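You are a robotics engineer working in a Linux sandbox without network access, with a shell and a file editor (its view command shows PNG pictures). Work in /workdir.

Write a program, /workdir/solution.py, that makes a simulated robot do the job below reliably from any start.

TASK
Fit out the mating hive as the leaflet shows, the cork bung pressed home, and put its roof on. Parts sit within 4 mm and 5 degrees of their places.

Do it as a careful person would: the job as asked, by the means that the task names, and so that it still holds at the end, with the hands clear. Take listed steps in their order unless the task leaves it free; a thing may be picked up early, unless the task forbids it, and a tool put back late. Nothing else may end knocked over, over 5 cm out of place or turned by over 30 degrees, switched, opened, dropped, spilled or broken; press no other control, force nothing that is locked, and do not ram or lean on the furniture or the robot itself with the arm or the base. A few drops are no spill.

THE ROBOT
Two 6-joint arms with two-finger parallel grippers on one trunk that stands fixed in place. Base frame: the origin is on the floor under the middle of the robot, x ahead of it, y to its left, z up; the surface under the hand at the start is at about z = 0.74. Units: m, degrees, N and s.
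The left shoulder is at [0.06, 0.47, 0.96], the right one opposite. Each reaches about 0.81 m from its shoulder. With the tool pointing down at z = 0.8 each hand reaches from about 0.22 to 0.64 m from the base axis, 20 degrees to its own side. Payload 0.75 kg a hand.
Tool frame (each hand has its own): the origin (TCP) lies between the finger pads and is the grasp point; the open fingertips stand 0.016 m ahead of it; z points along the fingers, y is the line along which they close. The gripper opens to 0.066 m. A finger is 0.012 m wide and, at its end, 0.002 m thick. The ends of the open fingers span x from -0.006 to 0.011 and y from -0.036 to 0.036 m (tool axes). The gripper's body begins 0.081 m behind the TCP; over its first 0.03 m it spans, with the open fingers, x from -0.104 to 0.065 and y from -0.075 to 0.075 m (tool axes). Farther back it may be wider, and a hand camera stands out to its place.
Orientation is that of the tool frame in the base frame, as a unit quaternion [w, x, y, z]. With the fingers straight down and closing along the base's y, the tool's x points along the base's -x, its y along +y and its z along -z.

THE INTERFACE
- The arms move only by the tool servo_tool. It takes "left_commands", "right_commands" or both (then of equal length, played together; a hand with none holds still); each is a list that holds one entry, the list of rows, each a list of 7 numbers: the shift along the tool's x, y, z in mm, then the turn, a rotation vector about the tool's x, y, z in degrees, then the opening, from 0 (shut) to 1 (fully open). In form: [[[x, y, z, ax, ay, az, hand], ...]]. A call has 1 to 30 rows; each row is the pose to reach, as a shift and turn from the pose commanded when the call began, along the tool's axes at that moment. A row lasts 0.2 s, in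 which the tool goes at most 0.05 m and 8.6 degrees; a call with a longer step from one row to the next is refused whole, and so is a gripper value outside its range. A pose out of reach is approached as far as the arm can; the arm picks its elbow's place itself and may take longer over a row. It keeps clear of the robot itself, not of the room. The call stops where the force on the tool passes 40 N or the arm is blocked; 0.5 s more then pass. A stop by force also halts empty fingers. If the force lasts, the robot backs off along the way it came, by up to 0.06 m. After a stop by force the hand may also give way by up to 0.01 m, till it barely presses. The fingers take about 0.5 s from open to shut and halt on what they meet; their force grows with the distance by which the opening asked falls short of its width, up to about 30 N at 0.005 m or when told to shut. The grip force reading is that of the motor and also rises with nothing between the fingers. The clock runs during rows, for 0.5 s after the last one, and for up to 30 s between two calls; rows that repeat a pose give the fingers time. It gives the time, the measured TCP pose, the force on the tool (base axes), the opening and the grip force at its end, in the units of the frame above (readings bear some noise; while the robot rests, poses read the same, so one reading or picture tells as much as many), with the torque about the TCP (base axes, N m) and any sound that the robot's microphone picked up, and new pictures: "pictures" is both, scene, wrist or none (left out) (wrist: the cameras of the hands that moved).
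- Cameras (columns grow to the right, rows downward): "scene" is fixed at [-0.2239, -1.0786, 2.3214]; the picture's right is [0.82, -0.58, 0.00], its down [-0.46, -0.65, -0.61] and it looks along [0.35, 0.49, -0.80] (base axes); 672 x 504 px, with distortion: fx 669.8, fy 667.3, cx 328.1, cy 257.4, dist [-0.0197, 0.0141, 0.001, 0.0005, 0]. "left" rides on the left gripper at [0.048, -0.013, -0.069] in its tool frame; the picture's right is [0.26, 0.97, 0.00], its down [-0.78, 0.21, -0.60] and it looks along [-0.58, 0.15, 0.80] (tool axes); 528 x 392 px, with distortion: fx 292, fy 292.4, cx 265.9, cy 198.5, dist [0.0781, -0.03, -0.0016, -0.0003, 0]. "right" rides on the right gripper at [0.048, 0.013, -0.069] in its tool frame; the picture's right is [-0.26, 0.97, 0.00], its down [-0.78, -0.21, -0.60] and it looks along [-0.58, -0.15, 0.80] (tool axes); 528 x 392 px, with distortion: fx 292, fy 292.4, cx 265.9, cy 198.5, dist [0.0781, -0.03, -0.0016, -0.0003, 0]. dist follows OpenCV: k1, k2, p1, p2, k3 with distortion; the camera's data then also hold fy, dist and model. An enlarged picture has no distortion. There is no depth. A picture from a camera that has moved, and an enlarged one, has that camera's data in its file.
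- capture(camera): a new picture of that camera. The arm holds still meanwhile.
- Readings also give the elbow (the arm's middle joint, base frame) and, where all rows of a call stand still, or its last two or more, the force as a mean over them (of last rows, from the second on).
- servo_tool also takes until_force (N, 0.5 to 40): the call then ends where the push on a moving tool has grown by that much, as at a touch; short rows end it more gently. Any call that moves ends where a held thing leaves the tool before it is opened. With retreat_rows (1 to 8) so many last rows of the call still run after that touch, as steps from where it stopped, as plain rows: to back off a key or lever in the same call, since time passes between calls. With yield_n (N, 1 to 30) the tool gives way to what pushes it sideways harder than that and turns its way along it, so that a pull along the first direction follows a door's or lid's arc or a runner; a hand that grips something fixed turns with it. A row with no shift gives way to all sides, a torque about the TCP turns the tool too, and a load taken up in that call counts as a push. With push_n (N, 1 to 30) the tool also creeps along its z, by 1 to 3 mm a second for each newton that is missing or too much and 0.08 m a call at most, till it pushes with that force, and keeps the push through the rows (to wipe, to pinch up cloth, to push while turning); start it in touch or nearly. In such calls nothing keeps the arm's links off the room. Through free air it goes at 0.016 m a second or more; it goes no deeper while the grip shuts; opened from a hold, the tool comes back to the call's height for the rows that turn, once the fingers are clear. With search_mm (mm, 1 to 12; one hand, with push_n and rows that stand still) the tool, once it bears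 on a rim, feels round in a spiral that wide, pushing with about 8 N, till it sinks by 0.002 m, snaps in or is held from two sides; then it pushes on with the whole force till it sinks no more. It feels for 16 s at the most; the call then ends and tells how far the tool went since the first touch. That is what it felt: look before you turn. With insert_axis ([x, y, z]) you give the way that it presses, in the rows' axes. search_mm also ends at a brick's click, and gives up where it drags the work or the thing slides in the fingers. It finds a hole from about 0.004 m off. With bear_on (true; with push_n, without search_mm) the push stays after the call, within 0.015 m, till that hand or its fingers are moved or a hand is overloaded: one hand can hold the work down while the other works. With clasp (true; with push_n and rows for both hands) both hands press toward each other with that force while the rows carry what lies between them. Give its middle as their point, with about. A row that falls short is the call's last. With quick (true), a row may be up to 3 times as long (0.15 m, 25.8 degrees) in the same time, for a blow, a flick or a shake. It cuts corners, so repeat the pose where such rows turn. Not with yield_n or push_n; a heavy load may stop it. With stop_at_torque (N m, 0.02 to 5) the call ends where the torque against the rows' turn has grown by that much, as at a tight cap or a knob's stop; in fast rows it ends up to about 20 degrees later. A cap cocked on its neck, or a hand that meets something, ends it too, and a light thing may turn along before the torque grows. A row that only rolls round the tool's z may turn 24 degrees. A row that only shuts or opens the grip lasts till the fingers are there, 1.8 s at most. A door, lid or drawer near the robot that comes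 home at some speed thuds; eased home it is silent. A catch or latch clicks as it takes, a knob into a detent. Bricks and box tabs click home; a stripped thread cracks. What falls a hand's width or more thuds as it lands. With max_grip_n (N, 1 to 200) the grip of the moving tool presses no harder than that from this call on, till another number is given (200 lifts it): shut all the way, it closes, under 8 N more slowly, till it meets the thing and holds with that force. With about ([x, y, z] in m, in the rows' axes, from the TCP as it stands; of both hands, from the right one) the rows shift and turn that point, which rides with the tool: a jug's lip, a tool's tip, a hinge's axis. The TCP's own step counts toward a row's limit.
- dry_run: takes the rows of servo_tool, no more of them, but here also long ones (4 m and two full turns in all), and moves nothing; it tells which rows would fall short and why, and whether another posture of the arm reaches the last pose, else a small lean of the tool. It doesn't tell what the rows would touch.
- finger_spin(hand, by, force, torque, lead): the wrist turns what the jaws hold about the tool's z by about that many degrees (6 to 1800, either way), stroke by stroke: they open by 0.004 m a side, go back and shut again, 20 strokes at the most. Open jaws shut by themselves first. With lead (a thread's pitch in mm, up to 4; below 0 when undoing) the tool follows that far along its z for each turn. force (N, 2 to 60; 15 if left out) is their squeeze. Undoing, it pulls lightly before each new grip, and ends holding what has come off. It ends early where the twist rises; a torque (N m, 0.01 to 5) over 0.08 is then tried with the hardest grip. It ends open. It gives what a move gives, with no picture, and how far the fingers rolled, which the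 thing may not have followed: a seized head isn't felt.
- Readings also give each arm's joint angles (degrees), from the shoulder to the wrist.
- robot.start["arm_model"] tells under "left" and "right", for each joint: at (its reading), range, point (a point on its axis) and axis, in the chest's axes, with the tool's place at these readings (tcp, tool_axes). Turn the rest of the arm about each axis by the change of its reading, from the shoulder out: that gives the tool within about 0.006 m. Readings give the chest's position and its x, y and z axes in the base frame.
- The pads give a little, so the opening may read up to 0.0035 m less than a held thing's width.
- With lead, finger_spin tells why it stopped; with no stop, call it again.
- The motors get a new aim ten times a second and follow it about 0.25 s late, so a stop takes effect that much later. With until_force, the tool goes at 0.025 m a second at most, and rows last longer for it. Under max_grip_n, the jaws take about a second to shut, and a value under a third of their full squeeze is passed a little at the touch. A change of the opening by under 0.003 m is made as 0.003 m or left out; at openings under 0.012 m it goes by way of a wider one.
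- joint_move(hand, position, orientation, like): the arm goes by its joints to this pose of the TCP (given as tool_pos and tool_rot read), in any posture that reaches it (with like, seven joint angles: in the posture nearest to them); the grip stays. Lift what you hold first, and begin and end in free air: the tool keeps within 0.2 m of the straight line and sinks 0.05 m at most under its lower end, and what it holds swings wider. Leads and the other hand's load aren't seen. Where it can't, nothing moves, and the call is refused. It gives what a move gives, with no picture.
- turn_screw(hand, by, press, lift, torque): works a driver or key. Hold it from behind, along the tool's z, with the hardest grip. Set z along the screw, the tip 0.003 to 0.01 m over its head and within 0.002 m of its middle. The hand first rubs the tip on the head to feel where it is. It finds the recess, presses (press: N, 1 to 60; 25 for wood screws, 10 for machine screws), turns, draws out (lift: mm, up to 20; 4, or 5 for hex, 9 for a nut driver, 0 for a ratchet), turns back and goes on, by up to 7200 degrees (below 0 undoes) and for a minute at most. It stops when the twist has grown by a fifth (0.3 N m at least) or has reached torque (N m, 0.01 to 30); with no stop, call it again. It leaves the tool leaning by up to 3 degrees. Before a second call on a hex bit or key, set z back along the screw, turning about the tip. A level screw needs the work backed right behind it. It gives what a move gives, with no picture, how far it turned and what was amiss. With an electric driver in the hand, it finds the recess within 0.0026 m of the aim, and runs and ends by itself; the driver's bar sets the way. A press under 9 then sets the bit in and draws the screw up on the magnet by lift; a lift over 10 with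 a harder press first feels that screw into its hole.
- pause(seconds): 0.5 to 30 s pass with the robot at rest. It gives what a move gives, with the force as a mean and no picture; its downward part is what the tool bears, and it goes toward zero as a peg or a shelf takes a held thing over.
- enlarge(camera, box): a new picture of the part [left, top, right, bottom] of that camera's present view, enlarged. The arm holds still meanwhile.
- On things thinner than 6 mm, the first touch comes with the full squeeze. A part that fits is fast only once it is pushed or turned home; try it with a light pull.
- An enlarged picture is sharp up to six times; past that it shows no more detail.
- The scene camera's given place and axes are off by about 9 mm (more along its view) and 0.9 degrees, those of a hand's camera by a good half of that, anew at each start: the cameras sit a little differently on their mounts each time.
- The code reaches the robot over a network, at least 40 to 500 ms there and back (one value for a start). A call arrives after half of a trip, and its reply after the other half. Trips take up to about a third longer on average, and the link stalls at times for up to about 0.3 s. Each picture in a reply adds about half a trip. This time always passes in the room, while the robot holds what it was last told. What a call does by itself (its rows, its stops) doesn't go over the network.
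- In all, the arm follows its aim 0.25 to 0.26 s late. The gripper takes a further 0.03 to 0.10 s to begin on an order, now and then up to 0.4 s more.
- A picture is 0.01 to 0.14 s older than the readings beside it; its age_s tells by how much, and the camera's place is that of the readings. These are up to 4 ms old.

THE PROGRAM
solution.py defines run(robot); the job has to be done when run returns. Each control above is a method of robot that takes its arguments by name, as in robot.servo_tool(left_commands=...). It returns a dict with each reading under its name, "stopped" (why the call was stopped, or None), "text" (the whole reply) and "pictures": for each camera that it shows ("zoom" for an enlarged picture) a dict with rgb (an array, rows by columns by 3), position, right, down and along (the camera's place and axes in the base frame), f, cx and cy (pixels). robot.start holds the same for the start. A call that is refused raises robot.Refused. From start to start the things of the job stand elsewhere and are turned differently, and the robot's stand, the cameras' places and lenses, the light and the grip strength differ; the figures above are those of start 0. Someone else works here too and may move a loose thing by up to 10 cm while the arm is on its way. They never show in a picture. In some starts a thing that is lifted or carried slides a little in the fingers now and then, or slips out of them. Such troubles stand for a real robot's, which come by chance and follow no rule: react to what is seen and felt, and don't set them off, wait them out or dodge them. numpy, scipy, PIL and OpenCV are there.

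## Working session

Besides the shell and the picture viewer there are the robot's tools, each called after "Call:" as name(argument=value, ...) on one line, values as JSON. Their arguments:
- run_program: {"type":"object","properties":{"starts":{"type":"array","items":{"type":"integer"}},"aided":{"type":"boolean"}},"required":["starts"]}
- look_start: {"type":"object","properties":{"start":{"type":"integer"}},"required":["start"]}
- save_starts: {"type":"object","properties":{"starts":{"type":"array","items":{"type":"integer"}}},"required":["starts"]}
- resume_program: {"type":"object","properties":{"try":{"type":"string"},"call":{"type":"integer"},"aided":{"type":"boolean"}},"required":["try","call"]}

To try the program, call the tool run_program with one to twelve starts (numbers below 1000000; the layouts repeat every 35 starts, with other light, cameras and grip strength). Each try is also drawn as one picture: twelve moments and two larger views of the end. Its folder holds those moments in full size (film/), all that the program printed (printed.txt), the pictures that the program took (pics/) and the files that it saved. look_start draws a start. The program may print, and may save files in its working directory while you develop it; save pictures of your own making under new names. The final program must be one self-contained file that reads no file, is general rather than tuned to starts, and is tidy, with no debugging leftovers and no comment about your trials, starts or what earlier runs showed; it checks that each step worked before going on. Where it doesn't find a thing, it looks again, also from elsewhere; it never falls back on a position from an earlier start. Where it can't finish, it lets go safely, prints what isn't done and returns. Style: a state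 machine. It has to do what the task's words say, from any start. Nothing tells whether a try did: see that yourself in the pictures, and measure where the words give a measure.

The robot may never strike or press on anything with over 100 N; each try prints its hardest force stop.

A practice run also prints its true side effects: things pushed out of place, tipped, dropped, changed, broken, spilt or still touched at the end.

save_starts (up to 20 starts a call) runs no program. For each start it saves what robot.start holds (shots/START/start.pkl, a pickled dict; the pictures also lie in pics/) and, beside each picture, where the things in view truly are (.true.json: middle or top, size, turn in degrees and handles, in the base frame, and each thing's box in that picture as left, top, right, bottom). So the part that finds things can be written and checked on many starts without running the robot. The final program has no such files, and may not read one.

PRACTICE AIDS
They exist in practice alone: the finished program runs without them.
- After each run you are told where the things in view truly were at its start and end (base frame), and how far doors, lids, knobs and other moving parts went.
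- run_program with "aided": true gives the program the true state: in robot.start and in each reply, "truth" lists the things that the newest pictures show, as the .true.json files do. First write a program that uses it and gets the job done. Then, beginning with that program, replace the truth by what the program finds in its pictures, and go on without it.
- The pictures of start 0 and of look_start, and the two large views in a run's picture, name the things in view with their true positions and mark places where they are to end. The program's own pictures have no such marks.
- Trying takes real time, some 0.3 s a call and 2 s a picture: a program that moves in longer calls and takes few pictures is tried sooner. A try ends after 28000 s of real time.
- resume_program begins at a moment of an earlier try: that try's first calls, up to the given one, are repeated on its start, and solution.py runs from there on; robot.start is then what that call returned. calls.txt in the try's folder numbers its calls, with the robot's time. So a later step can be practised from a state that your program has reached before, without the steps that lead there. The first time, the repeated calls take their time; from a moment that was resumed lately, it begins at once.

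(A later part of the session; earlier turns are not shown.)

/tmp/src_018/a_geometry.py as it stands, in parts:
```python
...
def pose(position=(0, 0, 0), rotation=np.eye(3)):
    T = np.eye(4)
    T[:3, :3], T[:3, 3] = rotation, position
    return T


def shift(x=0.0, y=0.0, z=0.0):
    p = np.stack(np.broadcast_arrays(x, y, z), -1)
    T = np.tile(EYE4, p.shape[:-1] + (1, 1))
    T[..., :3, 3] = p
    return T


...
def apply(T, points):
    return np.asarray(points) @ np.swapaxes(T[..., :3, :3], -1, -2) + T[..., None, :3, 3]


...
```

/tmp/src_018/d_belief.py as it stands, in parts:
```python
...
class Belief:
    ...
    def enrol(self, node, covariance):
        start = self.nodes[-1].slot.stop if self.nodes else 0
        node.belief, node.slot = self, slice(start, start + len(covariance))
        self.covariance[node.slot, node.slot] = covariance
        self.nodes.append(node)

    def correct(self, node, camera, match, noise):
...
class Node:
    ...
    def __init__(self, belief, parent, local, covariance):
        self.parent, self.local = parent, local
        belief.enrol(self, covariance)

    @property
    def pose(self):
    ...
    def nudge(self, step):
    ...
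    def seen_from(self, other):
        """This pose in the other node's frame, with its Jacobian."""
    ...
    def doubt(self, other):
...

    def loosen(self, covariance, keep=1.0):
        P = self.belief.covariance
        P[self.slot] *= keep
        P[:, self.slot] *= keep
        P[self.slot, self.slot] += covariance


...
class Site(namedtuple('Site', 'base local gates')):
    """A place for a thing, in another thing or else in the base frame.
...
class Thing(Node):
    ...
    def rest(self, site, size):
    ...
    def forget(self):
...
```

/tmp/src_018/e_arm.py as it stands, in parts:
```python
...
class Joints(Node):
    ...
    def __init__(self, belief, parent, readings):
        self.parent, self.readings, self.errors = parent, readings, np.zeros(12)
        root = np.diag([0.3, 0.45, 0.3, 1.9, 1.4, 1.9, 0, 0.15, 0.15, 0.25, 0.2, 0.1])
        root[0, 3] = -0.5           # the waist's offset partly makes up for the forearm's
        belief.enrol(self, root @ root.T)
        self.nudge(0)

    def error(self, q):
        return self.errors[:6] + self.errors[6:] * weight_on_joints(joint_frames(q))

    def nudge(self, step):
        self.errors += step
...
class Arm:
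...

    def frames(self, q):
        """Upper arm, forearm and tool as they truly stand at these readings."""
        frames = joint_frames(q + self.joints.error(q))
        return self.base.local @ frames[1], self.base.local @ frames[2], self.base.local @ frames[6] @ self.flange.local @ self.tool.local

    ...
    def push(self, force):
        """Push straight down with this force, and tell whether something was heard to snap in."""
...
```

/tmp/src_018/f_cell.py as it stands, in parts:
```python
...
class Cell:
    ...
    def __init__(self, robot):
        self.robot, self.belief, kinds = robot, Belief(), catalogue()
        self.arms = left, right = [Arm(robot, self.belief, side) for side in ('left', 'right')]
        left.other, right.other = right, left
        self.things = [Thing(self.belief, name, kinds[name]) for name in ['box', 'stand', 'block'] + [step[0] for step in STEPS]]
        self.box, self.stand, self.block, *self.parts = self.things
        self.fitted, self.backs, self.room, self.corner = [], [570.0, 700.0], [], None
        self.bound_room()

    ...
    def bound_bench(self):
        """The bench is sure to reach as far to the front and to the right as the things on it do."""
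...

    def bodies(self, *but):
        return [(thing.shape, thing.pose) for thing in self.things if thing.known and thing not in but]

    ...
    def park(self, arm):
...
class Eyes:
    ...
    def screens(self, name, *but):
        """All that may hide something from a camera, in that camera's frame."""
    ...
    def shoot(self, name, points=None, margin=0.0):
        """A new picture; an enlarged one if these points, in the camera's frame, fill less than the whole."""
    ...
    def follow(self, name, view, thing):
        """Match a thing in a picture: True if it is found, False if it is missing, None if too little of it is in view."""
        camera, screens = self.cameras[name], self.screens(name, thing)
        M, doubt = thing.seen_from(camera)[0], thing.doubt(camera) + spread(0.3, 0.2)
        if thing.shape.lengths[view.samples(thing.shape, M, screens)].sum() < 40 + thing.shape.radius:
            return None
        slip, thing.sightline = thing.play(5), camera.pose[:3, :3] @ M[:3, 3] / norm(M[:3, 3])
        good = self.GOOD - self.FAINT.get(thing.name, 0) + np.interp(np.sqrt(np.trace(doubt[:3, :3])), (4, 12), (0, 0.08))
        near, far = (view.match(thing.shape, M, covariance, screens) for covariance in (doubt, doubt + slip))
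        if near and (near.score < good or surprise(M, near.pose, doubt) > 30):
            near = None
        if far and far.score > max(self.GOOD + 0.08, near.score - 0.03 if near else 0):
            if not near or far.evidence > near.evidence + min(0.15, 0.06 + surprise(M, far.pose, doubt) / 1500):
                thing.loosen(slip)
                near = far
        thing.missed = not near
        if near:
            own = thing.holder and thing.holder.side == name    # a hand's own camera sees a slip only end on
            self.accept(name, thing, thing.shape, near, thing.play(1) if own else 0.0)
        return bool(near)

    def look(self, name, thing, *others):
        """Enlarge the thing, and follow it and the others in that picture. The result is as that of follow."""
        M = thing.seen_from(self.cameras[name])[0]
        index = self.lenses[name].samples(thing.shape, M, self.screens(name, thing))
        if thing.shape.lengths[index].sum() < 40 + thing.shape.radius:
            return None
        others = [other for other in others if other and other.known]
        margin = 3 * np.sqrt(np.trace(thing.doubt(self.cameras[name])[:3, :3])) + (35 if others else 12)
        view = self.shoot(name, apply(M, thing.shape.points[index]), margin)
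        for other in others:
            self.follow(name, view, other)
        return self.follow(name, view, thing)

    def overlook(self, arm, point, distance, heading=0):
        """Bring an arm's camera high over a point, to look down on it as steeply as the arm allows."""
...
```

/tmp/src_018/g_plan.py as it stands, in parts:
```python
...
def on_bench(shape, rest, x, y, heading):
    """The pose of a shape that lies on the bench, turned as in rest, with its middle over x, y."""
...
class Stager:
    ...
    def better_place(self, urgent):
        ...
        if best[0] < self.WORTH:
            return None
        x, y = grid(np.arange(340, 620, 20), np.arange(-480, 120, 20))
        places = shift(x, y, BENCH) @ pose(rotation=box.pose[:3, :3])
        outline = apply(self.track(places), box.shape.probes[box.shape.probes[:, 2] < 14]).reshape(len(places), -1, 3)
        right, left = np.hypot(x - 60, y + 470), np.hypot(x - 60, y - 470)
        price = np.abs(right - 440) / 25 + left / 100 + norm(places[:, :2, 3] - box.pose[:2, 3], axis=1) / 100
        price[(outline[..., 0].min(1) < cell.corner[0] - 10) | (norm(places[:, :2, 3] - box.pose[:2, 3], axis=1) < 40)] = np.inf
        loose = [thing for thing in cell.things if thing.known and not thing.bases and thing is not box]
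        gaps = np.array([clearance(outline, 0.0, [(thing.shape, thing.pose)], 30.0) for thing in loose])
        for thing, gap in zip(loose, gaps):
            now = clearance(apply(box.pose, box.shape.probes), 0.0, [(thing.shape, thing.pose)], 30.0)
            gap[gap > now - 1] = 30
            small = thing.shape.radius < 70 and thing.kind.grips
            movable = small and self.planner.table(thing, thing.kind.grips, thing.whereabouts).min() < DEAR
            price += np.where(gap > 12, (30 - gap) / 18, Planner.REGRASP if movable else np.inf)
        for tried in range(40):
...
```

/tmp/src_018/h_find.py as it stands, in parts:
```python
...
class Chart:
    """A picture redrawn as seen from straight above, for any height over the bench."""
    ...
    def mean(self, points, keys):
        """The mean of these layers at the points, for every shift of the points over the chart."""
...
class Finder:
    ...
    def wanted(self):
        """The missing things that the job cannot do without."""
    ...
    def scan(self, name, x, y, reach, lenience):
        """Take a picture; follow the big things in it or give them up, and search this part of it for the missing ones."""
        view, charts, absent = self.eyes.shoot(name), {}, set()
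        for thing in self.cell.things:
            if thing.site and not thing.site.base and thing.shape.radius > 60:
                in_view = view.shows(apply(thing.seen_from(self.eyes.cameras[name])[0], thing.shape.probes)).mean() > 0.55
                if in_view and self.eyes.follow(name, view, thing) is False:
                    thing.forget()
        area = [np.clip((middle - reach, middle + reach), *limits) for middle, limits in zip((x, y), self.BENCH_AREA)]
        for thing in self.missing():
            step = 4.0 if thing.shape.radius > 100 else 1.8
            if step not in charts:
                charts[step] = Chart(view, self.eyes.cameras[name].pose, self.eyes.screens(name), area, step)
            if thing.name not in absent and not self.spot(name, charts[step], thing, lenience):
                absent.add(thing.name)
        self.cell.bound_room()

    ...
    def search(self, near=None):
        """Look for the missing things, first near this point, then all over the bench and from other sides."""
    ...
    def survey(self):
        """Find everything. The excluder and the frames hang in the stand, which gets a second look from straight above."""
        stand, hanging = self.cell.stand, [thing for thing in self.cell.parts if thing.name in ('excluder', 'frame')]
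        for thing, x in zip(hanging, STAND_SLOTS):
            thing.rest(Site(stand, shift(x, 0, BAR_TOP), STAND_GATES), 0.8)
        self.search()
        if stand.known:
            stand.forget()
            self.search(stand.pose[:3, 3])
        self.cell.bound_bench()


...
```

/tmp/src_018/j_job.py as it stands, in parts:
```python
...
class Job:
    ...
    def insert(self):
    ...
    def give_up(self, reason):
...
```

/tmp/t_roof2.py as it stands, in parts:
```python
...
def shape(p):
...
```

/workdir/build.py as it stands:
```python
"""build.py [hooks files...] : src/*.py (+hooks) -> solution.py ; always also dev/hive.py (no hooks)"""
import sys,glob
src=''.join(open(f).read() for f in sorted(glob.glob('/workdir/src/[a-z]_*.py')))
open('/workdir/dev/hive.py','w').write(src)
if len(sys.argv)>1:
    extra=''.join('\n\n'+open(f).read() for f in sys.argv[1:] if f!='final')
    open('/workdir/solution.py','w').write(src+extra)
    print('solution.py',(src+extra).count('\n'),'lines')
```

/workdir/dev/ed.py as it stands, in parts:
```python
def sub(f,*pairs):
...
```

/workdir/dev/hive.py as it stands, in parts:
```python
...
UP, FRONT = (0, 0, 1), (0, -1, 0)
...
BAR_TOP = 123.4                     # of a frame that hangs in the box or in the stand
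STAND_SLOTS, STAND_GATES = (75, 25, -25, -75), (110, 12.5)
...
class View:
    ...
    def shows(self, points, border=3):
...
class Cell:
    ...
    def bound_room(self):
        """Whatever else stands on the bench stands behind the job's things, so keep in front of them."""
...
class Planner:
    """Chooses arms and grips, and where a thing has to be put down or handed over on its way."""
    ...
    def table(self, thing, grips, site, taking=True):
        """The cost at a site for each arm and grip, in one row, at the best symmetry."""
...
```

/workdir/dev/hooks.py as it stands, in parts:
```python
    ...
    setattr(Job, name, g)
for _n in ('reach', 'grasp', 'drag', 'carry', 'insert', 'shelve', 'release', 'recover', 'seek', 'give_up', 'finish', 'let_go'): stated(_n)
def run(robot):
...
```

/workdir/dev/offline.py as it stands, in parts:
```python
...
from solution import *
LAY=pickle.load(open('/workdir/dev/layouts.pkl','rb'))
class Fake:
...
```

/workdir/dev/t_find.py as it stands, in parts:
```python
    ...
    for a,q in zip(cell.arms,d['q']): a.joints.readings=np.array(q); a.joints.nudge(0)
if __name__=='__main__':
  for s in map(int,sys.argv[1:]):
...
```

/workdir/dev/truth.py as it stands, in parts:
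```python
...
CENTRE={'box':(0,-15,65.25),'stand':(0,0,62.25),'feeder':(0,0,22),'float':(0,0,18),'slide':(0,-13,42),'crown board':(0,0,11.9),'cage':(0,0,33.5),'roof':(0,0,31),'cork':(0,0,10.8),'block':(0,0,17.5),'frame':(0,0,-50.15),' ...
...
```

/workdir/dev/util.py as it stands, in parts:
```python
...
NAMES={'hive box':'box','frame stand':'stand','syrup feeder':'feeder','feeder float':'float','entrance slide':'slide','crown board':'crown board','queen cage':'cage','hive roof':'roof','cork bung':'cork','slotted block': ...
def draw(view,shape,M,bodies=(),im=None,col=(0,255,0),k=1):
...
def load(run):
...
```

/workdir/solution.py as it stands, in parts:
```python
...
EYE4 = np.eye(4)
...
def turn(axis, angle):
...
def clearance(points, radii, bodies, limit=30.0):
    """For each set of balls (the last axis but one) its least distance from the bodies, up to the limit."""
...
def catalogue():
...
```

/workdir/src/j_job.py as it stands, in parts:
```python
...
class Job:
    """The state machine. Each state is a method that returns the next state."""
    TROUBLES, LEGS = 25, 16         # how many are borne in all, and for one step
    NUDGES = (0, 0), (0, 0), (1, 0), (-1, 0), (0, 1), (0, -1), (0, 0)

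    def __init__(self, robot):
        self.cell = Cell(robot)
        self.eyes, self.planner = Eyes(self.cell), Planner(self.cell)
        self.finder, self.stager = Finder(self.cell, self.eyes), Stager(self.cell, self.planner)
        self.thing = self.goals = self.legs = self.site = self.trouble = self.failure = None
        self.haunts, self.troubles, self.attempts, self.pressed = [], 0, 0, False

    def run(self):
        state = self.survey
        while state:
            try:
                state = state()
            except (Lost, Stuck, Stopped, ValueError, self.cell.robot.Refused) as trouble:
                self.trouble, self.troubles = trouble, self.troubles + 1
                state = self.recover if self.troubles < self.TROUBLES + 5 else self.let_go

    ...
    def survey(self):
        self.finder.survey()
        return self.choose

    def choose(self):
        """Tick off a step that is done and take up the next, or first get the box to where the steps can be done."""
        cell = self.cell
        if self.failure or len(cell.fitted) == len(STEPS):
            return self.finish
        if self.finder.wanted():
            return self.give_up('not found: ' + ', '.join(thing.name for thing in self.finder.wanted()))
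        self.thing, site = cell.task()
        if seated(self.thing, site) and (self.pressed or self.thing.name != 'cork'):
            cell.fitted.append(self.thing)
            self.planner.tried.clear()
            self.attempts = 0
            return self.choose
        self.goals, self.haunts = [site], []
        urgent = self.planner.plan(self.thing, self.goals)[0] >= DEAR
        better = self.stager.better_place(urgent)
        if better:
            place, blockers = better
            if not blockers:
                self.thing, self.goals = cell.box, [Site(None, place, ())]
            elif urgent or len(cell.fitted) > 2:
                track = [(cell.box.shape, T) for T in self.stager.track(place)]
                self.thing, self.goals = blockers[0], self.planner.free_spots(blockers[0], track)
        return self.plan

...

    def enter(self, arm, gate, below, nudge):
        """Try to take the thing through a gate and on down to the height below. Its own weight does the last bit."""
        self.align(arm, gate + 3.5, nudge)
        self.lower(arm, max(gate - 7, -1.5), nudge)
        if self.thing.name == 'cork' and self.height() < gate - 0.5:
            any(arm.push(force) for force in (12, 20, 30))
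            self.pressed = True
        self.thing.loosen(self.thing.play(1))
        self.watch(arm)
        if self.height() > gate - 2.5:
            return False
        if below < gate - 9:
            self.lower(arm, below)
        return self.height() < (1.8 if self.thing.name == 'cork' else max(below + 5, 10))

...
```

```bash
cd /workdir && python3 - <<'E'
import sys; sys.path.insert(0,'/workdir/dev')
from ed import sub
sub('d_belief.py',
"""        node.belief, node.slot = self, slice(start, start + len(covariance))
        self.covariance[node.slot, node.slot] = covariance
        self.nodes.append(node)
""","""        node.belief, node.slot, node.prior = self, slice(start, start + len(covariance)), covariance
        self.nodes.append(node)
        node.reset()
""",
"""        self.parent, self.local = parent, local
        belief.enrol(self, covariance)

""","""        self.parent, self.nominal = parent, local
        belief.enrol(self, covariance)

    def reset(self):
        self.local = self.nominal
        self.loosen(self.prior, keep=0)

""",
"""    def loosen(self, covariance, keep=1.0):""",
"""    def vagueness(self, other):
        return np.sqrt(np.trace(self.doubt(other)[:3, :3]))

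    def loosen(self, covariance, keep=1.0):""")
sub('e_arm.py',
"""        self.parent, self.readings, self.errors = parent, readings, np.zeros(12)
""","""        self.parent, self.readings = parent, readings
""",
"""        belief.enrol(self, root @ root.T)
        self.nudge(0)
""","""        belief.enrol(self, root @ root.T)

    def reset(self):
        self.errors = np.zeros(12)
        self.loosen(self.prior, keep=0)
        self.nudge(0)
""",
"""    def frames(self, q):
        \"\"\"Upper arm""","""    def unlearn(self):
        \"\"\"Drop what the pictures have taught about how the arm and its camera differ from their readings.\"\"\"
        self.calibrated = False
        for node in (self.base, self.joints, self.flange, self.camera):
            node.reset()

    def frames(self, q):
        \"\"\"Upper arm""")
sub('f_cell.py',
"""        self.fitted, self.backs, self.room, self.corner = [], [570.0, 700.0], [], None
""","""        for thing, x in zip([thing for thing in self.parts if thing.name in ('excluder', 'frame')], STAND_SLOTS):
            thing.rest(Site(self.stand, shift(x, 0, BAR_TOP), STAND_GATES), 0.8)
        self.fitted, self.backs, self.room, self.corner = [], [570.0, 700.0], [], None
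""",
"np.interp(np.sqrt(np.trace(doubt[:3, :3])), (4, 12), (0, 0.08))","np.interp(thing.vagueness(camera), (4, 12), (0, 0.08))",
"3 * np.sqrt(np.trace(thing.doubt(self.cameras[name])[:3, :3]))","3 * thing.vagueness(self.cameras[name])",
"""    def bodies(self, *but):
        return [(thing.shape""","""    def on_bench(self):
        \"\"\"The things that are known to stand on the bench itself.\"\"\"
        return [thing for thing in self.things if thing.site and not thing.site.base]

    def bodies(self, *but):
        return [(thing.shape""")
sub('g_plan.py',
"loose = [thing for thing in cell.things if thing.known and not thing.bases and thing is not box]",
"loose = [thing for thing in cell.on_bench() if thing is not box]")
sub('h_find.py',
"""        view, charts, absent = self.eyes.shoot(name), {}, set()
        for thing in self.cell.things:
            if thing.site and not thing.site.base and thing.shape.radius > 60:
                in_view = view.shows(apply(thing.seen_from(self.eyes.cameras[name])[0], thing.shape.probes)).mean() > 0.55
""","""        view, camera, charts, absent = self.eyes.shoot(name), self.eyes.cameras[name], {}, set()
        for thing in self.cell.on_bench():
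            if thing.shape.radius > 60 and thing.vagueness(camera) < 15:
                in_view = view.shows(apply(thing.seen_from(camera)[0], thing.shape.probes)).mean() > 0.55
""",
"Chart(view, self.eyes.cameras[name].pose, self.eyes.screens(name), area, step)","Chart(view, camera.pose, self.eyes.screens(name), area, step)",
"""        \"\"\"Find everything. The excluder and the frames hang in the stand, which gets a second look from straight above.\"\"\"
        stand, hanging = self.cell.stand, [thing for thing in self.cell.parts if thing.name in ('excluder', 'frame')]
        for thing, x in zip(hanging, STAND_SLOTS):
            thing.rest(Site(stand, shift(x, 0, BAR_TOP), STAND_GATES), 0.8)
        self.search()
        if stand.known:
            stand.forget()
            self.search(stand.pose[:3, 3])
        self.cell.bound_bench()
""","""        \"\"\"Find everything. The stand, with the excluder and the frames in it, gets a second look from straight above.\"\"\"
        stand = self.cell.stand
        self.search()
        if stand.known:
            stand.forget()
            self.search(stand.pose[:3, 3])

    def agreed(self):
        \"\"\"Whether the cameras of both hands see the box where it is believed to be.\"\"\"
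        box = self.cell.box
        for arm in self.cell.arms if box.known else ():
            with suppress(Stuck):
                self.eyes.overlook(arm, box.pose[:3, 3] + 60 * UP, 400)
                if self.eyes.look(arm.side, box) is False:
                    return False
        return True
""")
sub('j_job.py',
"    TROUBLES, LEGS = 25, 16         # how many are borne in all, and for one step\n",
"    TROUBLES, SETBACKS, LEGS = 25, 4, 16    # troubles borne in all and before starting over; grasps for one step\n",
"        self.haunts, self.troubles, self.attempts, self.pressed = [], 0, 0, False\n",
"        self.troubles = self.setbacks = self.surveys = self.attempts = 0\n        self.haunts, self.pressed = [], False\n",
"                self.trouble, self.troubles = trouble, self.troubles + 1\n",
"                self.trouble, self.troubles, self.setbacks = trouble, self.troubles + 1, self.setbacks + 1\n",
"""        self.finder.survey()
        return self.choose
""","""        self.thing, self.surveys, self.setbacks = None, self.surveys + 1, 0
        self.finder.survey()
        if not self.finder.agreed() and self.surveys < 3:
            return self.start_over
        self.cell.bound_bench()
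        return self.choose

    def start_over(self):
        \"\"\"Something has been mistaken, so drop all that is believed of the arms and of where things stand.\"\"\"
        for arm in self.cell.arms:
            with suppress(Stuck):
                self.cell.park(arm)
        for arm in self.cell.arms:
            arm.unlearn()
        for thing in self.cell.on_bench():
            thing.forget()
        return self.survey
""",
"""        if self.finder.wanted():
            return self.give_up('not found""","""        if self.setbacks >= self.SETBACKS:
            return self.start_over
        if self.finder.wanted():
            return self.give_up('not found""",
"            self.attempts = 0\n            return self.choose","            self.attempts = self.setbacks = 0\n            return self.choose",
"""            any(arm.push(force) for force in (12, 20, 30))
            self.pressed = True
""","""            self.press(arm)
""",
"""    def enter(self, arm, gate, below, nudge):""","""    def press(self, arm):
        \"\"\"Press the cork, harder each time, until it snaps in; then once more, to seat its head.\"\"\"
        if any(arm.push(force) for force in (12, 20, 30)):
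            arm.push(18)
        self.pressed = True

    def enter(self, arm, gate, below, nudge):""")
E
sed -i "s/'finish', 'let_go'): stated/'finish', 'let_go', 'start_over', 'survey'): stated/" dev/hooks.py
cat dev/offline.py dev/aided.py dev/mklay.py dev/osum.py; grep -n "^UP\|^FRONT" src/a_geometry.py
```

```text
"""offline.py START : run solution.py's logic on a perfect kinematic stand-in (looks always succeed)"""
import sys,pickle,types,os; sys.path[:0]=['/workdir']
import solution as S, numpy as np
from solution import *
LAY=pickle.load(open('/workdir/dev/layouts.pkl','rb'))
class Fake:
    class Refused(Exception): pass
    def __init__(s,n):
        s.start=pickle.load(open(f'/workdir/shots/{n}/start.pkl','rb')); s.start['truth']=LAY[n]; s.r={k:v for k,v in s.start.items() if k!='truth'}; s.r['stopped']=None; s.r['text']=''
    def capture(s,camera): return dict(pictures=s.start['pictures'])
    def pause(s,seconds): return dict(s.r)
    def servo_tool(s,**k):
        job=DEV['job']
        for arm in job.cell.arms:
            rows=k.get(arm.side+'_commands')
            if not rows: continue
            R=np.array(rows[0]); assert len(R)<=30
            P=[EYE4]+[exp6(np.r_[r[:3],np.radians(r[3:6])]) for r in R]
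            for a,b in zip(P,P[1:]): assert apart(a,b)[0]<50 and apart(a,b)[1]<8.6,apart(a,b)
            q=arm.q.copy(); C=joint_frames(arm.aim)[-1]
            for p in P[1:]:
                aim=joint_angles(C@p); m,h=arm.play(q)
                for _ in range(3): q=np.clip(q,aim-m-h,aim-m+h); m,h=arm.play(q)
            T=arm.shoulder@joint_frames(q)[-1]; x,y,z,w=Rotation.from_matrix(T[:3,:3]).as_quat()
            s.r[arm.side+'_tool_pos']=T[:3,3]/1000; s.r[arm.side+'_tool_rot']=[w,x,y,z]
            s.r[arm.side+'_opening']=R[-1,6]*.066 if R[-1,6]>0 else (arm.grip.width-1)/1000
            s.r['time_s']+=len(R)*.2+.5
        return dict(s.r)
Eyes.look=lambda *a:True; Arm.push=lambda *a:None; Eyes.calibrate=lambda *a:True
os.makedirs('/tmp/off',exist_ok=True); os.chdir('/tmp/off')
for n in sys.argv[1:]:
    LOG.clear(); TRUTH.clear(); DEV['calls']=0; S.run(Fake(int(n))); os.rename('log.txt',f'log{n}.txt'); print(n,DEV['time'])
def cheat_survey(self):
    cell = self.cell
    for arm in cell.arms: cell.park(arm)
    for n in ('scene', 'left', 'right'): cell.robot.capture(camera=n)
    truth = [t for l in TRUTH.values() for t in l if t['name'] in NAMES]
    for t in sorted(truth, key=lambda t: t['name'] != 'frame stand'):
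        n = NAMES[t['name']]; T = true_pose(t)
        free = [x for x in cell.things if x.name == n and not x.known]
        if not free: continue
        if n in ('frame', 'excluder'):
            x = (inv(cell.stand.pose) @ T)[0, 3]
            free[0].rest(Site(cell.stand, shift(min(STAND_SLOTS, key=lambda s: abs(s - x)), 0, BAR_TOP), STAND_GATES), 0.8)
        else:
            T[2, 3] = BENCH if T[2, 2] > 0.99 else T[2, 3]
            free[0].rest(Site(None, T, ()), 2)
    log('unknown', [t.name for t in cell.things if not t.known])
    cell.bound_room(); cell.bound_bench()
    for n in ('left', 'right'):
        for t in (cell.box, cell.parts[-1], cell.parts[0], cell.parts[8]):
            if t.known: self.eyes.look(n, t)
Finder.survey = cheat_survey
from util import *
LAY=pickle.load(open('/workdir/dev/layouts.pkl','rb'))
COUNT={'feeder float':2,'comb frame':3}
for d in sorted(glob.glob('/workdir/runs/*_start*')):
    n=int(d.split('start')[-1])%35
    try: L=pickle.load(open(d+'/log.pkl','rb'))
    except Exception: continue
    if not isinstance(L,dict): continue
    hist=[t for c,t in (L.get('history') or []) if c<55]
    if isinstance(L.get('data'),list):
        for x in L['data']:
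            if isinstance(x,dict) and x.get('truth'): hist.append(x['truth'])
    have=LAY.setdefault(n,[]) if isinstance(LAY,dict) else LAY[n]
    for tr in hist:
        for t in tr:
            if t['name'] not in NAMES: continue
            same=[h for h in have if h['name']==t['name']]
            if len(same)<COUNT.get(t['name'],1) and all(norm(np.array(h['centre'])-t['centre'])>.02 for h in same): have.append(t)
pickle.dump(LAY,open('/workdir/dev/layouts.pkl','wb'))
for n in (sorted(LAY) if isinstance(LAY,dict) else range(len(LAY))):
    names=[t['name'] for t in LAY[n]]
    print(n,[k for k in NAMES if names.count(k)<COUNT.get(k,1)])
import sys,re
for n in sys.argv[1:]:
    L=open(f'/tmp/off/log{n}.txt').read().splitlines(); out=[]; last=None; cpu=sum(float(x) for l in L if 'STAGE' in l for x in re.findall(r'\((\d+\.\d)s\)',l))
    for l in L:
        m=re.search(r'PLAN (\w+)[a-z ]* (\S+) (.*?)( \(\S+s\))? *$',l)
        if m: last='%s %s %s'%(m[1][:4],m[2].split('.')[0],m[3].replace('>box','').replace('>feeder','').replace('>crown board','').strip())
        if '== reach' in l and last: out.append(last); last=None
        if '== drag' in l: out.append('DRAG')
        if re.search('== (recover|give_up|shelve|let_go)|Traceback',l): out.append('!!'+l[12:70])
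    print(n,'stager %.0fs'%cpu,' | '.join(out))
```

```bash
cd /workdir && python3 build.py >/dev/null && cd dev && python3 mklay.py && python3 - <<'E'
from util import *
LAY=pickle.load(open('layouts.pkl','rb'))
for n in sorted(LAY):
    g={t['name']:t for t in LAY[n]}
    f=lambda k:('%4d %4d %4d'%(*(1000*np.array(g[k]['centre'][:2])),g[k]['yaw']) if k in g else ' '*14)
    print('%2d'%n,*[k.split()[-1][:5]+' '+f(k)+' |' for k in ('hive box','frame stand','crown board','hive roof','slotted block','entrance slide')])
print(LAY[0][0])
E
```

```text
0 []
1 []
2 []
3 []
4 []
5 []
6 []
7 []
8 []
9 []
10 []
11 []
12 []
13 []
14 []
15 []
16 []
17 []
18 []
19 []
 0 box  395  -98    3 | stand  367  128  -85 | board  409  383  -83 | roof  566 -444  -70 | block  367 -503  -88 | slide  404 -647  -79 |
 1 box  550 -149  175 | stand  472   94 -113 | board  520  398   60 | roof  650 -437  -86 | block  405 -505  -90 | slide  348 -371  168 |
 2 box  513 -158  -88 | stand  424   76  -85 | board  440  308 -159 | roof  615 -547   81 | block  405 -555  -90 | slide  643 -324   31 |
 3 box  480  -16  -88 | stand  478  217  -92 | board  451  439  -10 | roof  617 -453 -116 | block  372 -403  -87 | slide  406 -365    5 |
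 4 box  417  -96    0 | stand  447  163  -74 | board  493  463   95 | roof  627 -406   81 | block  405 -455  -90 | slide  324 -349 -118 |
 5 box  424 -165  -90 | stand  499   89  -82 | board  546  326  160 | roof  614 -596   95 | block  355 -555  -90 | slide  626 -328 -150 |
 6 box  445 -170  -90 | stand  471   82  -80 | board  560  370 -116 | roof  573 -471   78 | block  355 -555  -90 | slide  360 -385  142 |
 7 box  617 -295   65 | stand  495   -2  -67 | board  509  299   -7 | roof  621 -666  166 | block  411 -644  -86 | slide  317 -664 -158 |
 8 box  478  -57  -91 | stand  490  191  -90 | board  383  382    3 | roof  583 -352   85 | block  330 -465  -92 | slide  319 -575 -129 |
 9 box  591 -192  179 | stand  460   94  -59 | board  513  371  -16 | roof  620 -490 -147 | block  405 -555  -90 | slide  319 -540  177 |
10 box  607  -73    6 | stand  474  158 -113 | board  378  421 -157 | roof  591 -468   81 | block  329 -469 -103 | slide  419 -435   21 |
11 box  638 -115   11 | stand  464  154  -96 | board  543  383   26 | roof  633 -399   70 | block  405 -455  -90 | slide  332 -293  -74 |
12 box  507  -19  -84 | stand  393  216  -93 | board  541  454   89 | roof  618 -409 -179 | block  405 -405  -90 | slide  341  -27 -157 |
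13 box  561  -24  101 | stand  367  236 -110 | board  510  527   47 | roof  566 -385 -170 | block  355 -405  -90 | slide  334  -94  -76 |
14 box  570 -132   -4 | stand  501   94  -98 | board  495  355  -82 | roof  627 -387  118 | block  405 -505  -90 | slide  322 -486  174 |
15 box  546  -85   81 | stand  562  205  -83 | board  472  438    9 | roof  561 -349  -91 | block  405 -455  -90 | slide  319 -416   -3 |
16 box  656 -116  172 | stand  510  104  -90 | board  522  373   38 | roof  670 -532  -69 | block  455 -505  -90 | slide  367 -478  176 |
17 box  544  -60  163 | stand  393  257  -97 | board  542  494 -169 | roof  582 -315  178 | block  340 -397  -91 | slide  300 -391   89 |
18 box  529 -241 -166 | stand  434   49 -112 | board  417  349   16 | roof  548 -588  -80 | block  355 -605  -90 | slide  324 -723 -108 |
19 box  529  -25    3 | stand  565  193  -86 | board  515  421   17 | roof  624 -299 -175 | block  405 -405  -90 | slide  569 -443   77 |
{'name': 'hive box', 'centre': [0.395, -0.098, 0.805], 'size': [0.216, 0.169, 0.131], 'yaw': 3.0, 'tilt': 0, 'foot_top_z': [0.74, 0.871], 'box': [260, -4, 486, 223]}
```

```bash
cd /workdir && cat > dev/randlay.py <<'E'
from util import *
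K=catalogue(); INV={v:k for k,v in NAMES.items()}
def make(seed):
    r=np.random.default_rng(seed); U=r.uniform
    while True:
        bodies,out=[],[]
        def put(name,draw,rest=EYE4,tilt=0,gap=16):
            sh=K[name].shape
            for _ in range(300):
                x,y,h=draw(); T=on_bench(sh,rest,x,y,h)
                if not bodies or clearance(apply(T,sh.probes),0.0,bodies,60.)>gap and all(clearance(apply(B,s.probes),0.0,[(sh,T)],60.)>gap for s,B in bodies):
                    if apply(T,sh.corners)[:,0].min()<255: continue
                    bodies.append((sh,T)); out.append(dict(name=INV[name],centre=list(apply(T,CENTRE[name])[0]/1000),yaw=h,tilt=tilt)); return T
            raise ValueError
        try:
            by=-15-280*U()**1.6; B=put('box',lambda:(U(390,660),by,90*r.integers(4)+U(-25,25)*U()))
            S=put('stand',lambda:(U(360,570),by+U(200,320),-90+U(-28,30)*U()**.5))
            for n,x in zip(('excluder','frame','frame','frame'),STAND_SLOTS[::-1]):
                T=S@shift(x,0,BAR_TOP); out.append(dict(name=INV[n],centre=list(apply(T,CENTRE[n])[0]/1000),yaw=np.degrees(np.arctan2(T[1,0],T[0,0])),tilt=0))
            put('crown board',lambda:(U(380,560),S[1,3]+U(190,300),U(-180,180)))
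            put('block',lambda:(r.choice([355,405,405,455,330]),round((by-U(310,400))/50)*50-5,-90))
            put('roof',lambda:(U(545,670),by-U(255,430),U(-180,180)))
            small=lambda:(290+440*U()**2,by+U(-500,130),U(-180,180))
            put('feeder',lambda:(300+290*U()**2,by+U(-230,60),U(-180,180)),gap=25)
            for n in ('float','float','cork'): put(n,small,gap=25)
            if U()<.15: put('cage',small,turn('x',85.3),85,gap=25)
            else: put('cage',small,gap=25)
            if U()<.15: put('slide',small,turn('x',-90),90,gap=25)
            else: put('slide',small,turn('x',71.5),71.5,gap=25)
            return out
        except ValueError: pass
if __name__=='__main__':
    LAY=pickle.load(open('/workdir/dev/layouts.pkl','rb'))
    for s in range(1000,1060): LAY[s]=make(s)
    pickle.dump(LAY,open('/workdir/dev/layouts_random.pkl','wb'))
E
cd dev && python3 randlay.py && sed -i "s#layouts.pkl#layouts_random.pkl#; s#shots/{n}/start.pkl#shots/{n%20}/start.pkl#; s#^import solution as S, numpy as np#import offline_solution as S, numpy as np#; s#^from solution import \*#from offline_solution import *#; s#sys.path\[:0\]=\['/workdir'\]#sys.path[:0]=['/workdir/dev']#" offline.py && cd .. && cat > off.sh <<'E'
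#!/bin/bash
# off.sh : build dev/offline_solution.py (with the truth cheat), leaving solution.py as the hooks build
python3 build.py dev/truth.py dev/hooks.py dev/aided.py >/dev/null && cp solution.py dev/offline_solution.py && python3 build.py dev/truth.py dev/hooks.py
E
chmod +x off.sh && ./off.sh; cd dev; export OMP_NUM_THREADS=1 OPENBLAS_NUM_THREADS=1; (time python3 offline.py 1000 > /tmp/o1.txt 2>&1 &) ; time python3 offline.py 1001; sleep 20; cat /tmp/o1.txt; python3 osum.py 1000 1001
```

```text
solution.py 2239 lines
Not done: feeder, float, float, excluder, frame, frame, frame, slide, crown board, cork, cage, roof (too many troubles).
fitted 0 troubles 26 calls 80 cpu 4
1001 8.0
Not done: feeder, float, float, excluder, frame, frame, frame, slide, crown board, cork, cage, roof (too many troubles).
fitted 0 troubles 26 calls 80 cpu 3
1000 7.8
1000 stager 0s !!== recover  ValueError('operands could not be broadcast to | !!== recover  ValueError('operands could not be broadcast to | !!== recover  ValueError('operands could not be broadcast to | !!== recover  ValueError('operands could not be broadcast to | !!== recover  ValueError('operands could not be broadcast to | !!== recover  ValueError('operands could not be broadcast to | !!== recover  ValueError('operands could not be broadcast to | !!== recover  ValueError('operands could not be broadcast to | !!== recover  ValueError('operands could not be broadcast to | !!== recover  ValueError('operands could not be broadcast to | !!== recover  ValueError('operands could not be broadcast to | !!== recover  ValueError('operands could not be broadcast to | !!== recover  ValueError('operands could not be broadcast to | !!== recover  ValueError('operands could not be broadcast to | !!== recover  ValueError('operands could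 not be broadcast to | !!== recover  ValueError('operands could not be broadcast to | !!== recover  ValueError('operands could not be broadcast to | !!== recover  ValueError('operands could not be broadcast to | !!== recover  ValueError('operands could not be broadcast to | !!== recover  ValueError('operands could not be broadcast to | !!== recover  ValueError('operands could not be broadcast to | !!== recover  ValueError('operands could not be broadcast to | !!== recover  ValueError('operands could not be broadcast to | !!== recover  ValueError('operands could not be broadcast to | !!== recover  ValueError('operands could not be broadcast to | !!== recover  ValueError('operands could not be broadcast to | !!== give_up  too many troubles 
1001 stager 0s !!== recover  ValueError('operands could not be broadcast to | !!== recover  ValueError('operands could not be broadcast to | !!== recover  ValueError('operands could not be broadcast to | !!== recover  ValueError('operands could not be broadcast to | !!== recover  ValueError('operands could not be broadcast to | !!== recover  ValueError('operands could not be broadcast to | !!== recover  ValueError('operands could not be broadcast to | !!== recover  ValueError('operands could not be broadcast to | !!== recover  ValueError('operands could not be broadcast to | !!== recover  ValueError('operands could not be broadcast to | !!== recover  ValueError('operands could not be broadcast to | !!== recover  ValueError('operands could not be broadcast to | !!== recover  ValueError('operands could not be broadcast to | !!== recover  ValueError('operands could not be broadcast to | !!== recover  ValueError('operands could not be broadcast to | !!== recover  ValueError('operands could not be broadcast to | !!== recover  ValueError('operands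 could not be broadcast to | !!== recover  ValueError('operands could not be broadcast to | !!== recover  ValueError('operands could not be broadcast to | !!== recover  ValueError('operands could not be broadcast to | !!== recover  ValueError('operands could not be broadcast to | !!== recover  ValueError('operands could not be broadcast to | !!== recover  ValueError('operands could not be broadcast to | !!== recover  ValueError('operands could not be broadcast to | !!== recover  ValueError('operands could not be broadcast to | !!== recover  ValueError('operands could not be broadcast to | !!== give_up  too many troubles 
real	0m3.310s
user	0m3.196s
sys	0m0.072s

real	0m4.079s
user	0m3.920s
sys	0m0.116s
```

```bash
cd /workdir && grep -n "UP" src/a_geometry.py src/b_parts.py | head -3; sed -i 's/box.pose\[:3, 3\] + 60 \* UP, 400/apply(box.pose, box.shape.middle)[0], 400/' src/h_find.py && ./off.sh && cd dev && export OMP_NUM_THREADS=1 OPENBLAS_NUM_THREADS=1; (python3 offline.py $(seq 1000 2 1038) > /tmp/o1.txt 2>&1 &) ; (python3 offline.py $(seq 1001 2 1039) > /tmp/o2.txt 2>&1 &); sleep 560; cat /tmp/o1.txt /tmp/o2.txt
```

```text
src/b_parts.py:5:UP, FRONT = (0, 0, 1), (0, -1, 0)
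src/b_parts.py:87:                            [(circle(8.4, 35, 0, 25), UP)])),
src/b_parts.py:103:                                  [(circle(11.6, 6, 67.5), UP), (circle(7.6, 6, -62), UP)]),
solution.py 2239 lines
```

```bash
cd /workdir/dev; sleep 570; ls /tmp/off/log10*.txt | wc -l
```

```text
17
```

```bash
cd /workdir/dev; sleep 570; ls /tmp/off/log10*.txt | wc -l; for f in /tmp/off/log10*.txt; do n=${f#/tmp/off/log}; n=${n%.txt}; python3 osum.py $n | awk -v n=$n '{s=$0; c=gsub(/DRAG/,"",s); hi=""; k=split($0,a," \\| "); for(i=1;i<=k;i++){ if (a[i]~/!!/) hi=hi" "substr(a[i],1,60); else if (match(a[i],/[a-z]+ [0-9inf]+ [LRN]/)) {t=substr(a[i],RSTART,RLENGTH-2); split(t,b," "); if (b[2]+0>=25) hi=hi" "t} } print n,$3,"drags",c,substr(hi,1,200)}'; done
```

```text
27
10 51s drags 1 
1000 49s drags 1 
1001 58s drags 0 
1002 37s drags 1 
1003 198s drags 1  !!== give_up cork no way to move the cork 
1004 18s drags 0  !!== give_up float no way to move the float 
1005 72s drags 1 
1006 116s drags 1 
1007 135s drags 1  slid 35
1008 96s drags 1 
1009 174s drags 1  cork 72
1010 50s drags 1  feed 60
1011 77s drags 1  floa 63
1012 22s drags 1  feed 38
1013 12s drags 0 
1014 30s drags 1 
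1015 113s drags 1  !!== give_up float no way to move the float 
1016 110s drags 1  feed 31 !!== give_up float no way to move the float 
1017 85s drags 1 
1018 38s drags 0 
1019 183s drags 1  !!== give_up slide no way to move the slide 
1020 107s drags 0  !!== give_up slide no way to move the slide 
1022 40s drags 1 
1024 30s drags 0 
1026 36s drags 1 
1028 67s drags 1 
1030 6s drags 0  !!== give_up float no way to move the float 
```

```bash
cd /workdir/dev; cat plot.py | head -40; cat fake.py | head -30; python3 - <<'E'
from util import *
LAY=pickle.load(open('layouts_random.pkl','rb'))
for n in range(20):
    print(n,' '.join('%s(%d,%d)'%(NAMES[t['name']][:3],*(1000*np.array(t['centre'][:2]))) for t in LAY[n] if NAMES.get(t['name']) in ('feeder','float','cork','cage','slide') and (t['centre'][0]>.5 or t['centre'][1]>-.06)))
for n in (1003,1004,1009,1010,1011,1015,1016,1019,1020,1030):
    print(n,' '.join('%s(%d,%d)'%(NAMES[t['name']][:3],*(1000*np.array(t['centre'][:2]))) for t in LAY[n] if NAMES.get(t['name']) in ('box','feeder','float','cork','cage','slide')))
E
```

```text
from fake import *
def plot(cell,label='',k=0.27,extra=()):
    im=np.full((int(620*k),int(1500*k),3),255,np.uint8)
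    px=lambda p:np.c_[(650-p[:,1])*k,(820-p[:,0])*k].astype(np.int32)
    col={'box':(0,160,0),'stand':(120,160,200),'block':(60,90,140),'feeder':(200,200,200),'float':(0,140,255),'slide':(0,220,220),'crown board':(150,190,230),'cork':(0,0,255),'cage':(255,0,255),'roof':(150,110,90),'frame':(0,90,160),'excluder':(0,0,180)}
    for y in(470,-470):
        for r in(600,700): cv2.circle(im,tuple(px(np.array([[60,y]]))[0].tolist()),int(r*k),(225,225,225),1)
    for t in cell.things:
        if t.known: cv2.fillConvexPoly(im,cv2.convexHull(px(apply(t.pose,t.shape.corners))),col[t.name])
    f=px(apply(cell.box.pose,[(-45,-85,0),(67,0,0)])); cv2.circle(im,tuple(f[0].tolist()),3,(0,255,255),-1); cv2.circle(im,tuple(f[1].tolist()),3,(255,255,255),-1)
    for T in extra: cv2.polylines(im,[cv2.convexHull(px(apply(T,cell.box.shape.corners)))],True,(0,0,0),1)
    cv2.putText(im,label,(3,14),0,.5,(0,0,0),1); im[:,-1]=0; im[-1]=0
    return im
if __name__=='__main__':
    ims=[plot(make(s),str(s)) for s in range(20)]
    cv2.imwrite('/workdir/pics/a.png',np.vstack([np.hstack(ims[i:i+4]) for i in range(0,20,4)]))
from util import *
import types
LAY=pickle.load(open('/workdir/dev/layouts.pkl','rb'))
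def populate(cell,truth):
    for t in sorted(truth,key=lambda t:t['name']!='frame stand'):
        n=NAMES[t['name']]; T=true_pose(t)
        free=[x for x in cell.things if x.name==n and not x.known]
        if not free or any(x.name==n and x.known and norm(x.pose[:3,3]-T[:3,3])<15 for x in cell.things): continue
        if n in('frame','excluder') and cell.stand.known: free[0].rest(Site(cell.stand,inv(cell.stand.pose)@T,(111,13)),1)
        else: free[0].rest(Site(None,T,()),1)
    cell.bound_room(); cell.bound_bench()
def make(s):
    robot=types.SimpleNamespace(start=pickle.load(open(f'/workdir/shots/{s}/start.pkl','rb')))
    cell=Cell(robot); truth=list(LAY[s]); names=[t['name'] for t in truth]
    if 'frame stand' not in names: truth.append(dict(name='frame stand',centre=[.5,.22,.802],yaw=-90,tilt=0))
    populate(cell,truth)
    for k,x in enumerate([t for t in cell.things if t.name in('frame','excluder')]):
        if not x.known:
            for sl in STAND_SLOTS[::1 if x.name=='frame' else -1]:
                if all(norm(y.local[:3,3]-(sl,0,BAR_TOP))>15 for y in cell.things if y.parent is cell.stand): x.rest(Site(cell.stand,shift(sl,0,BAR_TOP),(111,13)),1); break
    for x in cell.things:
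        if not x.known:
            for X,Y in [(370,-470),(400,-420),(350,-560),(410,-560),(330,-400),(330,-640),(330,-250),(330,-120),(450,-350),(330,-480),(340,-540),(420,-640),(400,-760)]:
                T=shift(X,Y,BENCH)@turn('z',-90)
                if clearance(apply(T,x.shape.probes),0.,cell.bodies())>12: x.rest(Site(None,T,()),1); break
    return cell
def lean(g): return np.degrees(np.arccos(-g.tool[2,2]))
def show(legs):
    if not legs: return 'NONE'
    f=lambda l:'%s%d>%s'%(l.arm.side[0].upper(),round(lean(l.grip)),'air' if l.site.gates is None else l.site.base.name if l.site.base else '(%d,%d)'%tuple(l.site.local[:2,3]))
0 cor(595,-71)
1 cag(525,-498) cor(336,20)
2 sli(643,-324)
3 cag(638,-102) cor(584,-209)
4 fee(585,-39) cor(680,-169)
5 flo(520,-385) sli(626,-328) cor(551,-204)
6 flo(637,-180)
7 
8 cor(347,-40)
9 cor(543,-317)
10 cag(603,-223)
11 cor(419,-42)
12 flo(590,-253) sli(341,-27)
13 flo(533,-218) cor(324,52)
14 
15 
16 cag(728,-290)
17 cor(535,141)
18 
19 sli(569,-443) cor(343,-59)
1003 box(459,-34) fee(302,-21) flo(515,-215) flo(380,-504) cor(686,55) cag(715,-514) sli(294,-201)
1004 box(425,-15) fee(344,-219) flo(675,-7) flo(447,-214) cor(441,-153) cag(598,16) sli(716,-155)
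1009 box(478,-17) fee(330,-244) flo(310,-503) flo(609,-118) cor(685,-173) cag(467,-227) sli(316,4)
1010 box(534,-21) fee(348,-175) flo(293,-257) flo(514,-454) cor(322,92) cag(453,-294) sli(640,-516)
1011 box(542,-52) fee(421,-266) flo(318,-273) flo(328,-36) cor(301,-546) cag(363,-161) sli(290,-151)
1015 box(553,-69) fee(319,-112) flo(720,46) flo(376,-220) cor(722,-141) cag(335,-320) sli(411,-326)
1016 box(509,-41) fee(316,-250) flo(301,-521) flo(675,39) cor(310,-413) cag(499,-314) sli(310,3)
1019 box(496,-39) fee(314,-27) flo(431,-497) flo(463,-288) cor(509,-237) cag(291,-518) sli(683,-151)
1020 box(466,-131) fee(317,-311) flo(456,-572) flo(296,-548) cor(467,-286) cag(626,-181) sli(712,-273)
1030 box(396,-42) fee(555,-233) flo(542,-14) flo(296,-510) cor(656,-91) cag(703,30) sli(332,-236)
```

```bash
cd /workdir; sed -n 1,32p src/b_parts.py; cd dev; cat > t_map.py <<'E'
from fake import *
import sys
cell=make(0); P=Planner(cell)
for t in cell.things: t.site=None
cell.backs=[900,900]; cell.bound_room()
for name,ri in (('slide',0),('slide',1),('cage',1),('cage',0),('float',0),('cork',0),('feeder',0)):
    t=next(x for x in cell.things if x.name==name); print(name,ri)
    for r in (560,600,630,660,690,710):
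        row=[]
        for h in range(0,360,15) if len(t.kind.symmetry)<3 or ri else (0,):
            T=on_bench(t.shape,t.kind.rests[ri],60+r,-470,h); c=P.table(t,t.kind.grips,Site(None,T,()))[len(t.kind.grips):].min()
            row.append('%3.0f'%c if np.isfinite(c) else '  .')
        print(' ',r,''.join(row))
E
python3 t_map.py
```

```text
# ------------------------------------------------------------------------------------------ parts

UP, FRONT = (0, 0, 1), (0, -1, 0)
PINCH = shift(2.8, 0, 12)           # where the fingertips hold a thing, in the tool's frame
DOWN = turn('y', 180)               # the tool points down and closes along y
HALF_TURN, ROUND = turn('z', [0, 180]), turn('z', np.arange(0, 360, 15))
BAR_TOP = 123.4                     # of a frame that hangs in the box or in the stand
STAND_SLOTS, STAND_GATES = (75, 25, -25, -75), (110, 12.5)

Grip = namedtuple('Grip', 'tool width cost leeway', defaults=(0.0,))
Kind = namedtuple('Kind', 'shape symmetry grips rests gates berths falls', defaults=(EYE4[None], (), (EYE4,), (), (), ()))


def grips(point, heading, width, leans, cost=0.0, upright=0, cants=(0,)):
    """Tool poses that pinch a point across the heading, leaning about the line of closing, or canted against it."""
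    return [Grip(shift(*point) @ turn('z', heading) @ turn('y', lean) @ turn('x', cant) @ DOWN @ flip @ inv(PINCH), width,
                 cost + ((lean - upright) / 30) ** 2 + abs(cant) / 2) for lean in leans for cant in cants for flip in HALF_TURN]


def notched_rails(notches, end, foot):
    """The two rails, in the box and in the stand, whose notches take the frames' bars."""
    cuts = [-end] + sorted(x + side * 8.9 for x in notches for side in (-1, 1)) + [end]
    solids = []
    for side in (-1, 1):
        solids.append((cuboid(-end, end, side * 57.5, side * 65.6, foot, 111.6), 'wood'))
        for a, b in zip(cuts[::2], cuts[1::2]):
            tooth = [(a, 111.6), (b, 111.6), (b, 122), (b - 2.6 * (b < end), 124.5), (a + 2.6 * (a > -end), 124.5), (a, 122)]
            solids.append((prism(tooth, 1, side * 57.5, side * 65.6), 'wood'))
    return solids

slide 0
  560   0  0  0  0  0  0  0  0  0  0  0  0  0  0  0  0  0  0  0  0  0  0  0  0
  600   1  1  0  0  0  0  0  0  0  0  0  1  1  1  0  0  0  0  0  0  0  0  0  1
  630   1  1  1  0  0  1  1  1  0  0  1  1  1  2  1  0  0  0  0  0  0  0  1  2
  660   4  2  2  1  0  0  1  0  0  1  2  2  4  3  4  0  0  0  0  0  0  0  4  3
  690   .  .  4  3  2  2  2  2  2  3  4  .  .  .  . 68  0  0  1  0  0 68  .  .
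  710   .  .  . 62 45  .  .  . 45 62  .  .  .  .  .  .  1  1  1  1  1  .  .  .
slide 1
  560   1  0  0  0  0  1  2  1  0  0  0  0  1  .  .  .  .  .  .  .  .  .  .  .
  600   .  1  0  0  0  0  0  0  0  0  0  1  .  .  .  .  .  .  .  .  .  .  .  .
  630   .  .  1  0  0  0  0  0  0  0  1  .  .  .  .  .  .  .  .  .  .  .  .  .
  660   .  .  .  0  0  0  0  0  0  0  .  .  .  .  .  .  .  .  .  .  .  .  .  .
  690   .  .  . 44  0  0  0  0  0 44  .  .  .  .  .  .  .  .  .  .  .  .  .  .
  710   .  .  .  .  1  0  0  0  1  .  .  .  .  .  .  .  .  .  .  .  .  .  .  .
cage 1
  560   0  0  0  0  0  0  0  0  0  0  0  0  0  0  0  0  0  0  0  0  0  0  0  0
  600   1  1  2  1  0  0  0  0  0  1  2  1  1  1  0  0  0  0  0  0  0  0  0  1
  630   2  2  2  2  3 67  . 67  3  2  2  2  2  2  1  0  0  0  0  0  0  0  1  2
  660  36 36 54 55123  .  .  .123 55 54 36 36 36  2  1  0  0  0  0  0  1  2 36
  690  71 86110  .  .  .  .  .  .  .110 86 71 37 54  3  0  0  0  0  0  3 54 37
  710   .  .  .  .  .  .  .  .  .  .  .  .  .  . 68 35  1  1  2  1  1 35 68  .
cage 0
  560   0
  600   0
  630   0
  660   0
  690   0
  710   0
float 0
  560   0
  600   0
  630   0
  660   0
  690   1
  710   2
cork 0
  560   0
  600   0
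  630   0
  660   0
  690   1
  710   2
feeder 0
  560   0  0  0  0  0  0  0  0  0  0  0  0  0  0  0  0  0  0  0  0  0  0  0  0
  600   0  0  0  0  0  0  0  0  0  0  0  0  0  0  0  0  0  0  0  0  0  0  0  0
  630   0  0  0  0  0  0  0  0  0  0  0  0  0  0  0  0  0  0  0  0  0  0  0  0
  660   0  0  0  1  0  0  0  0  0  1  0  0  0  0  0  1  0  0  0  0  0  1  0  0
  690   1  1  5  .  1  1  0  1  1  .  5  1  1  1  5  .  1  1  0  1  1  .  5  1
  710  31 31 32  .  2  1  2  1  2  . 32 31 31 31 32  .  2  1  2  1  2  . 32 31
```

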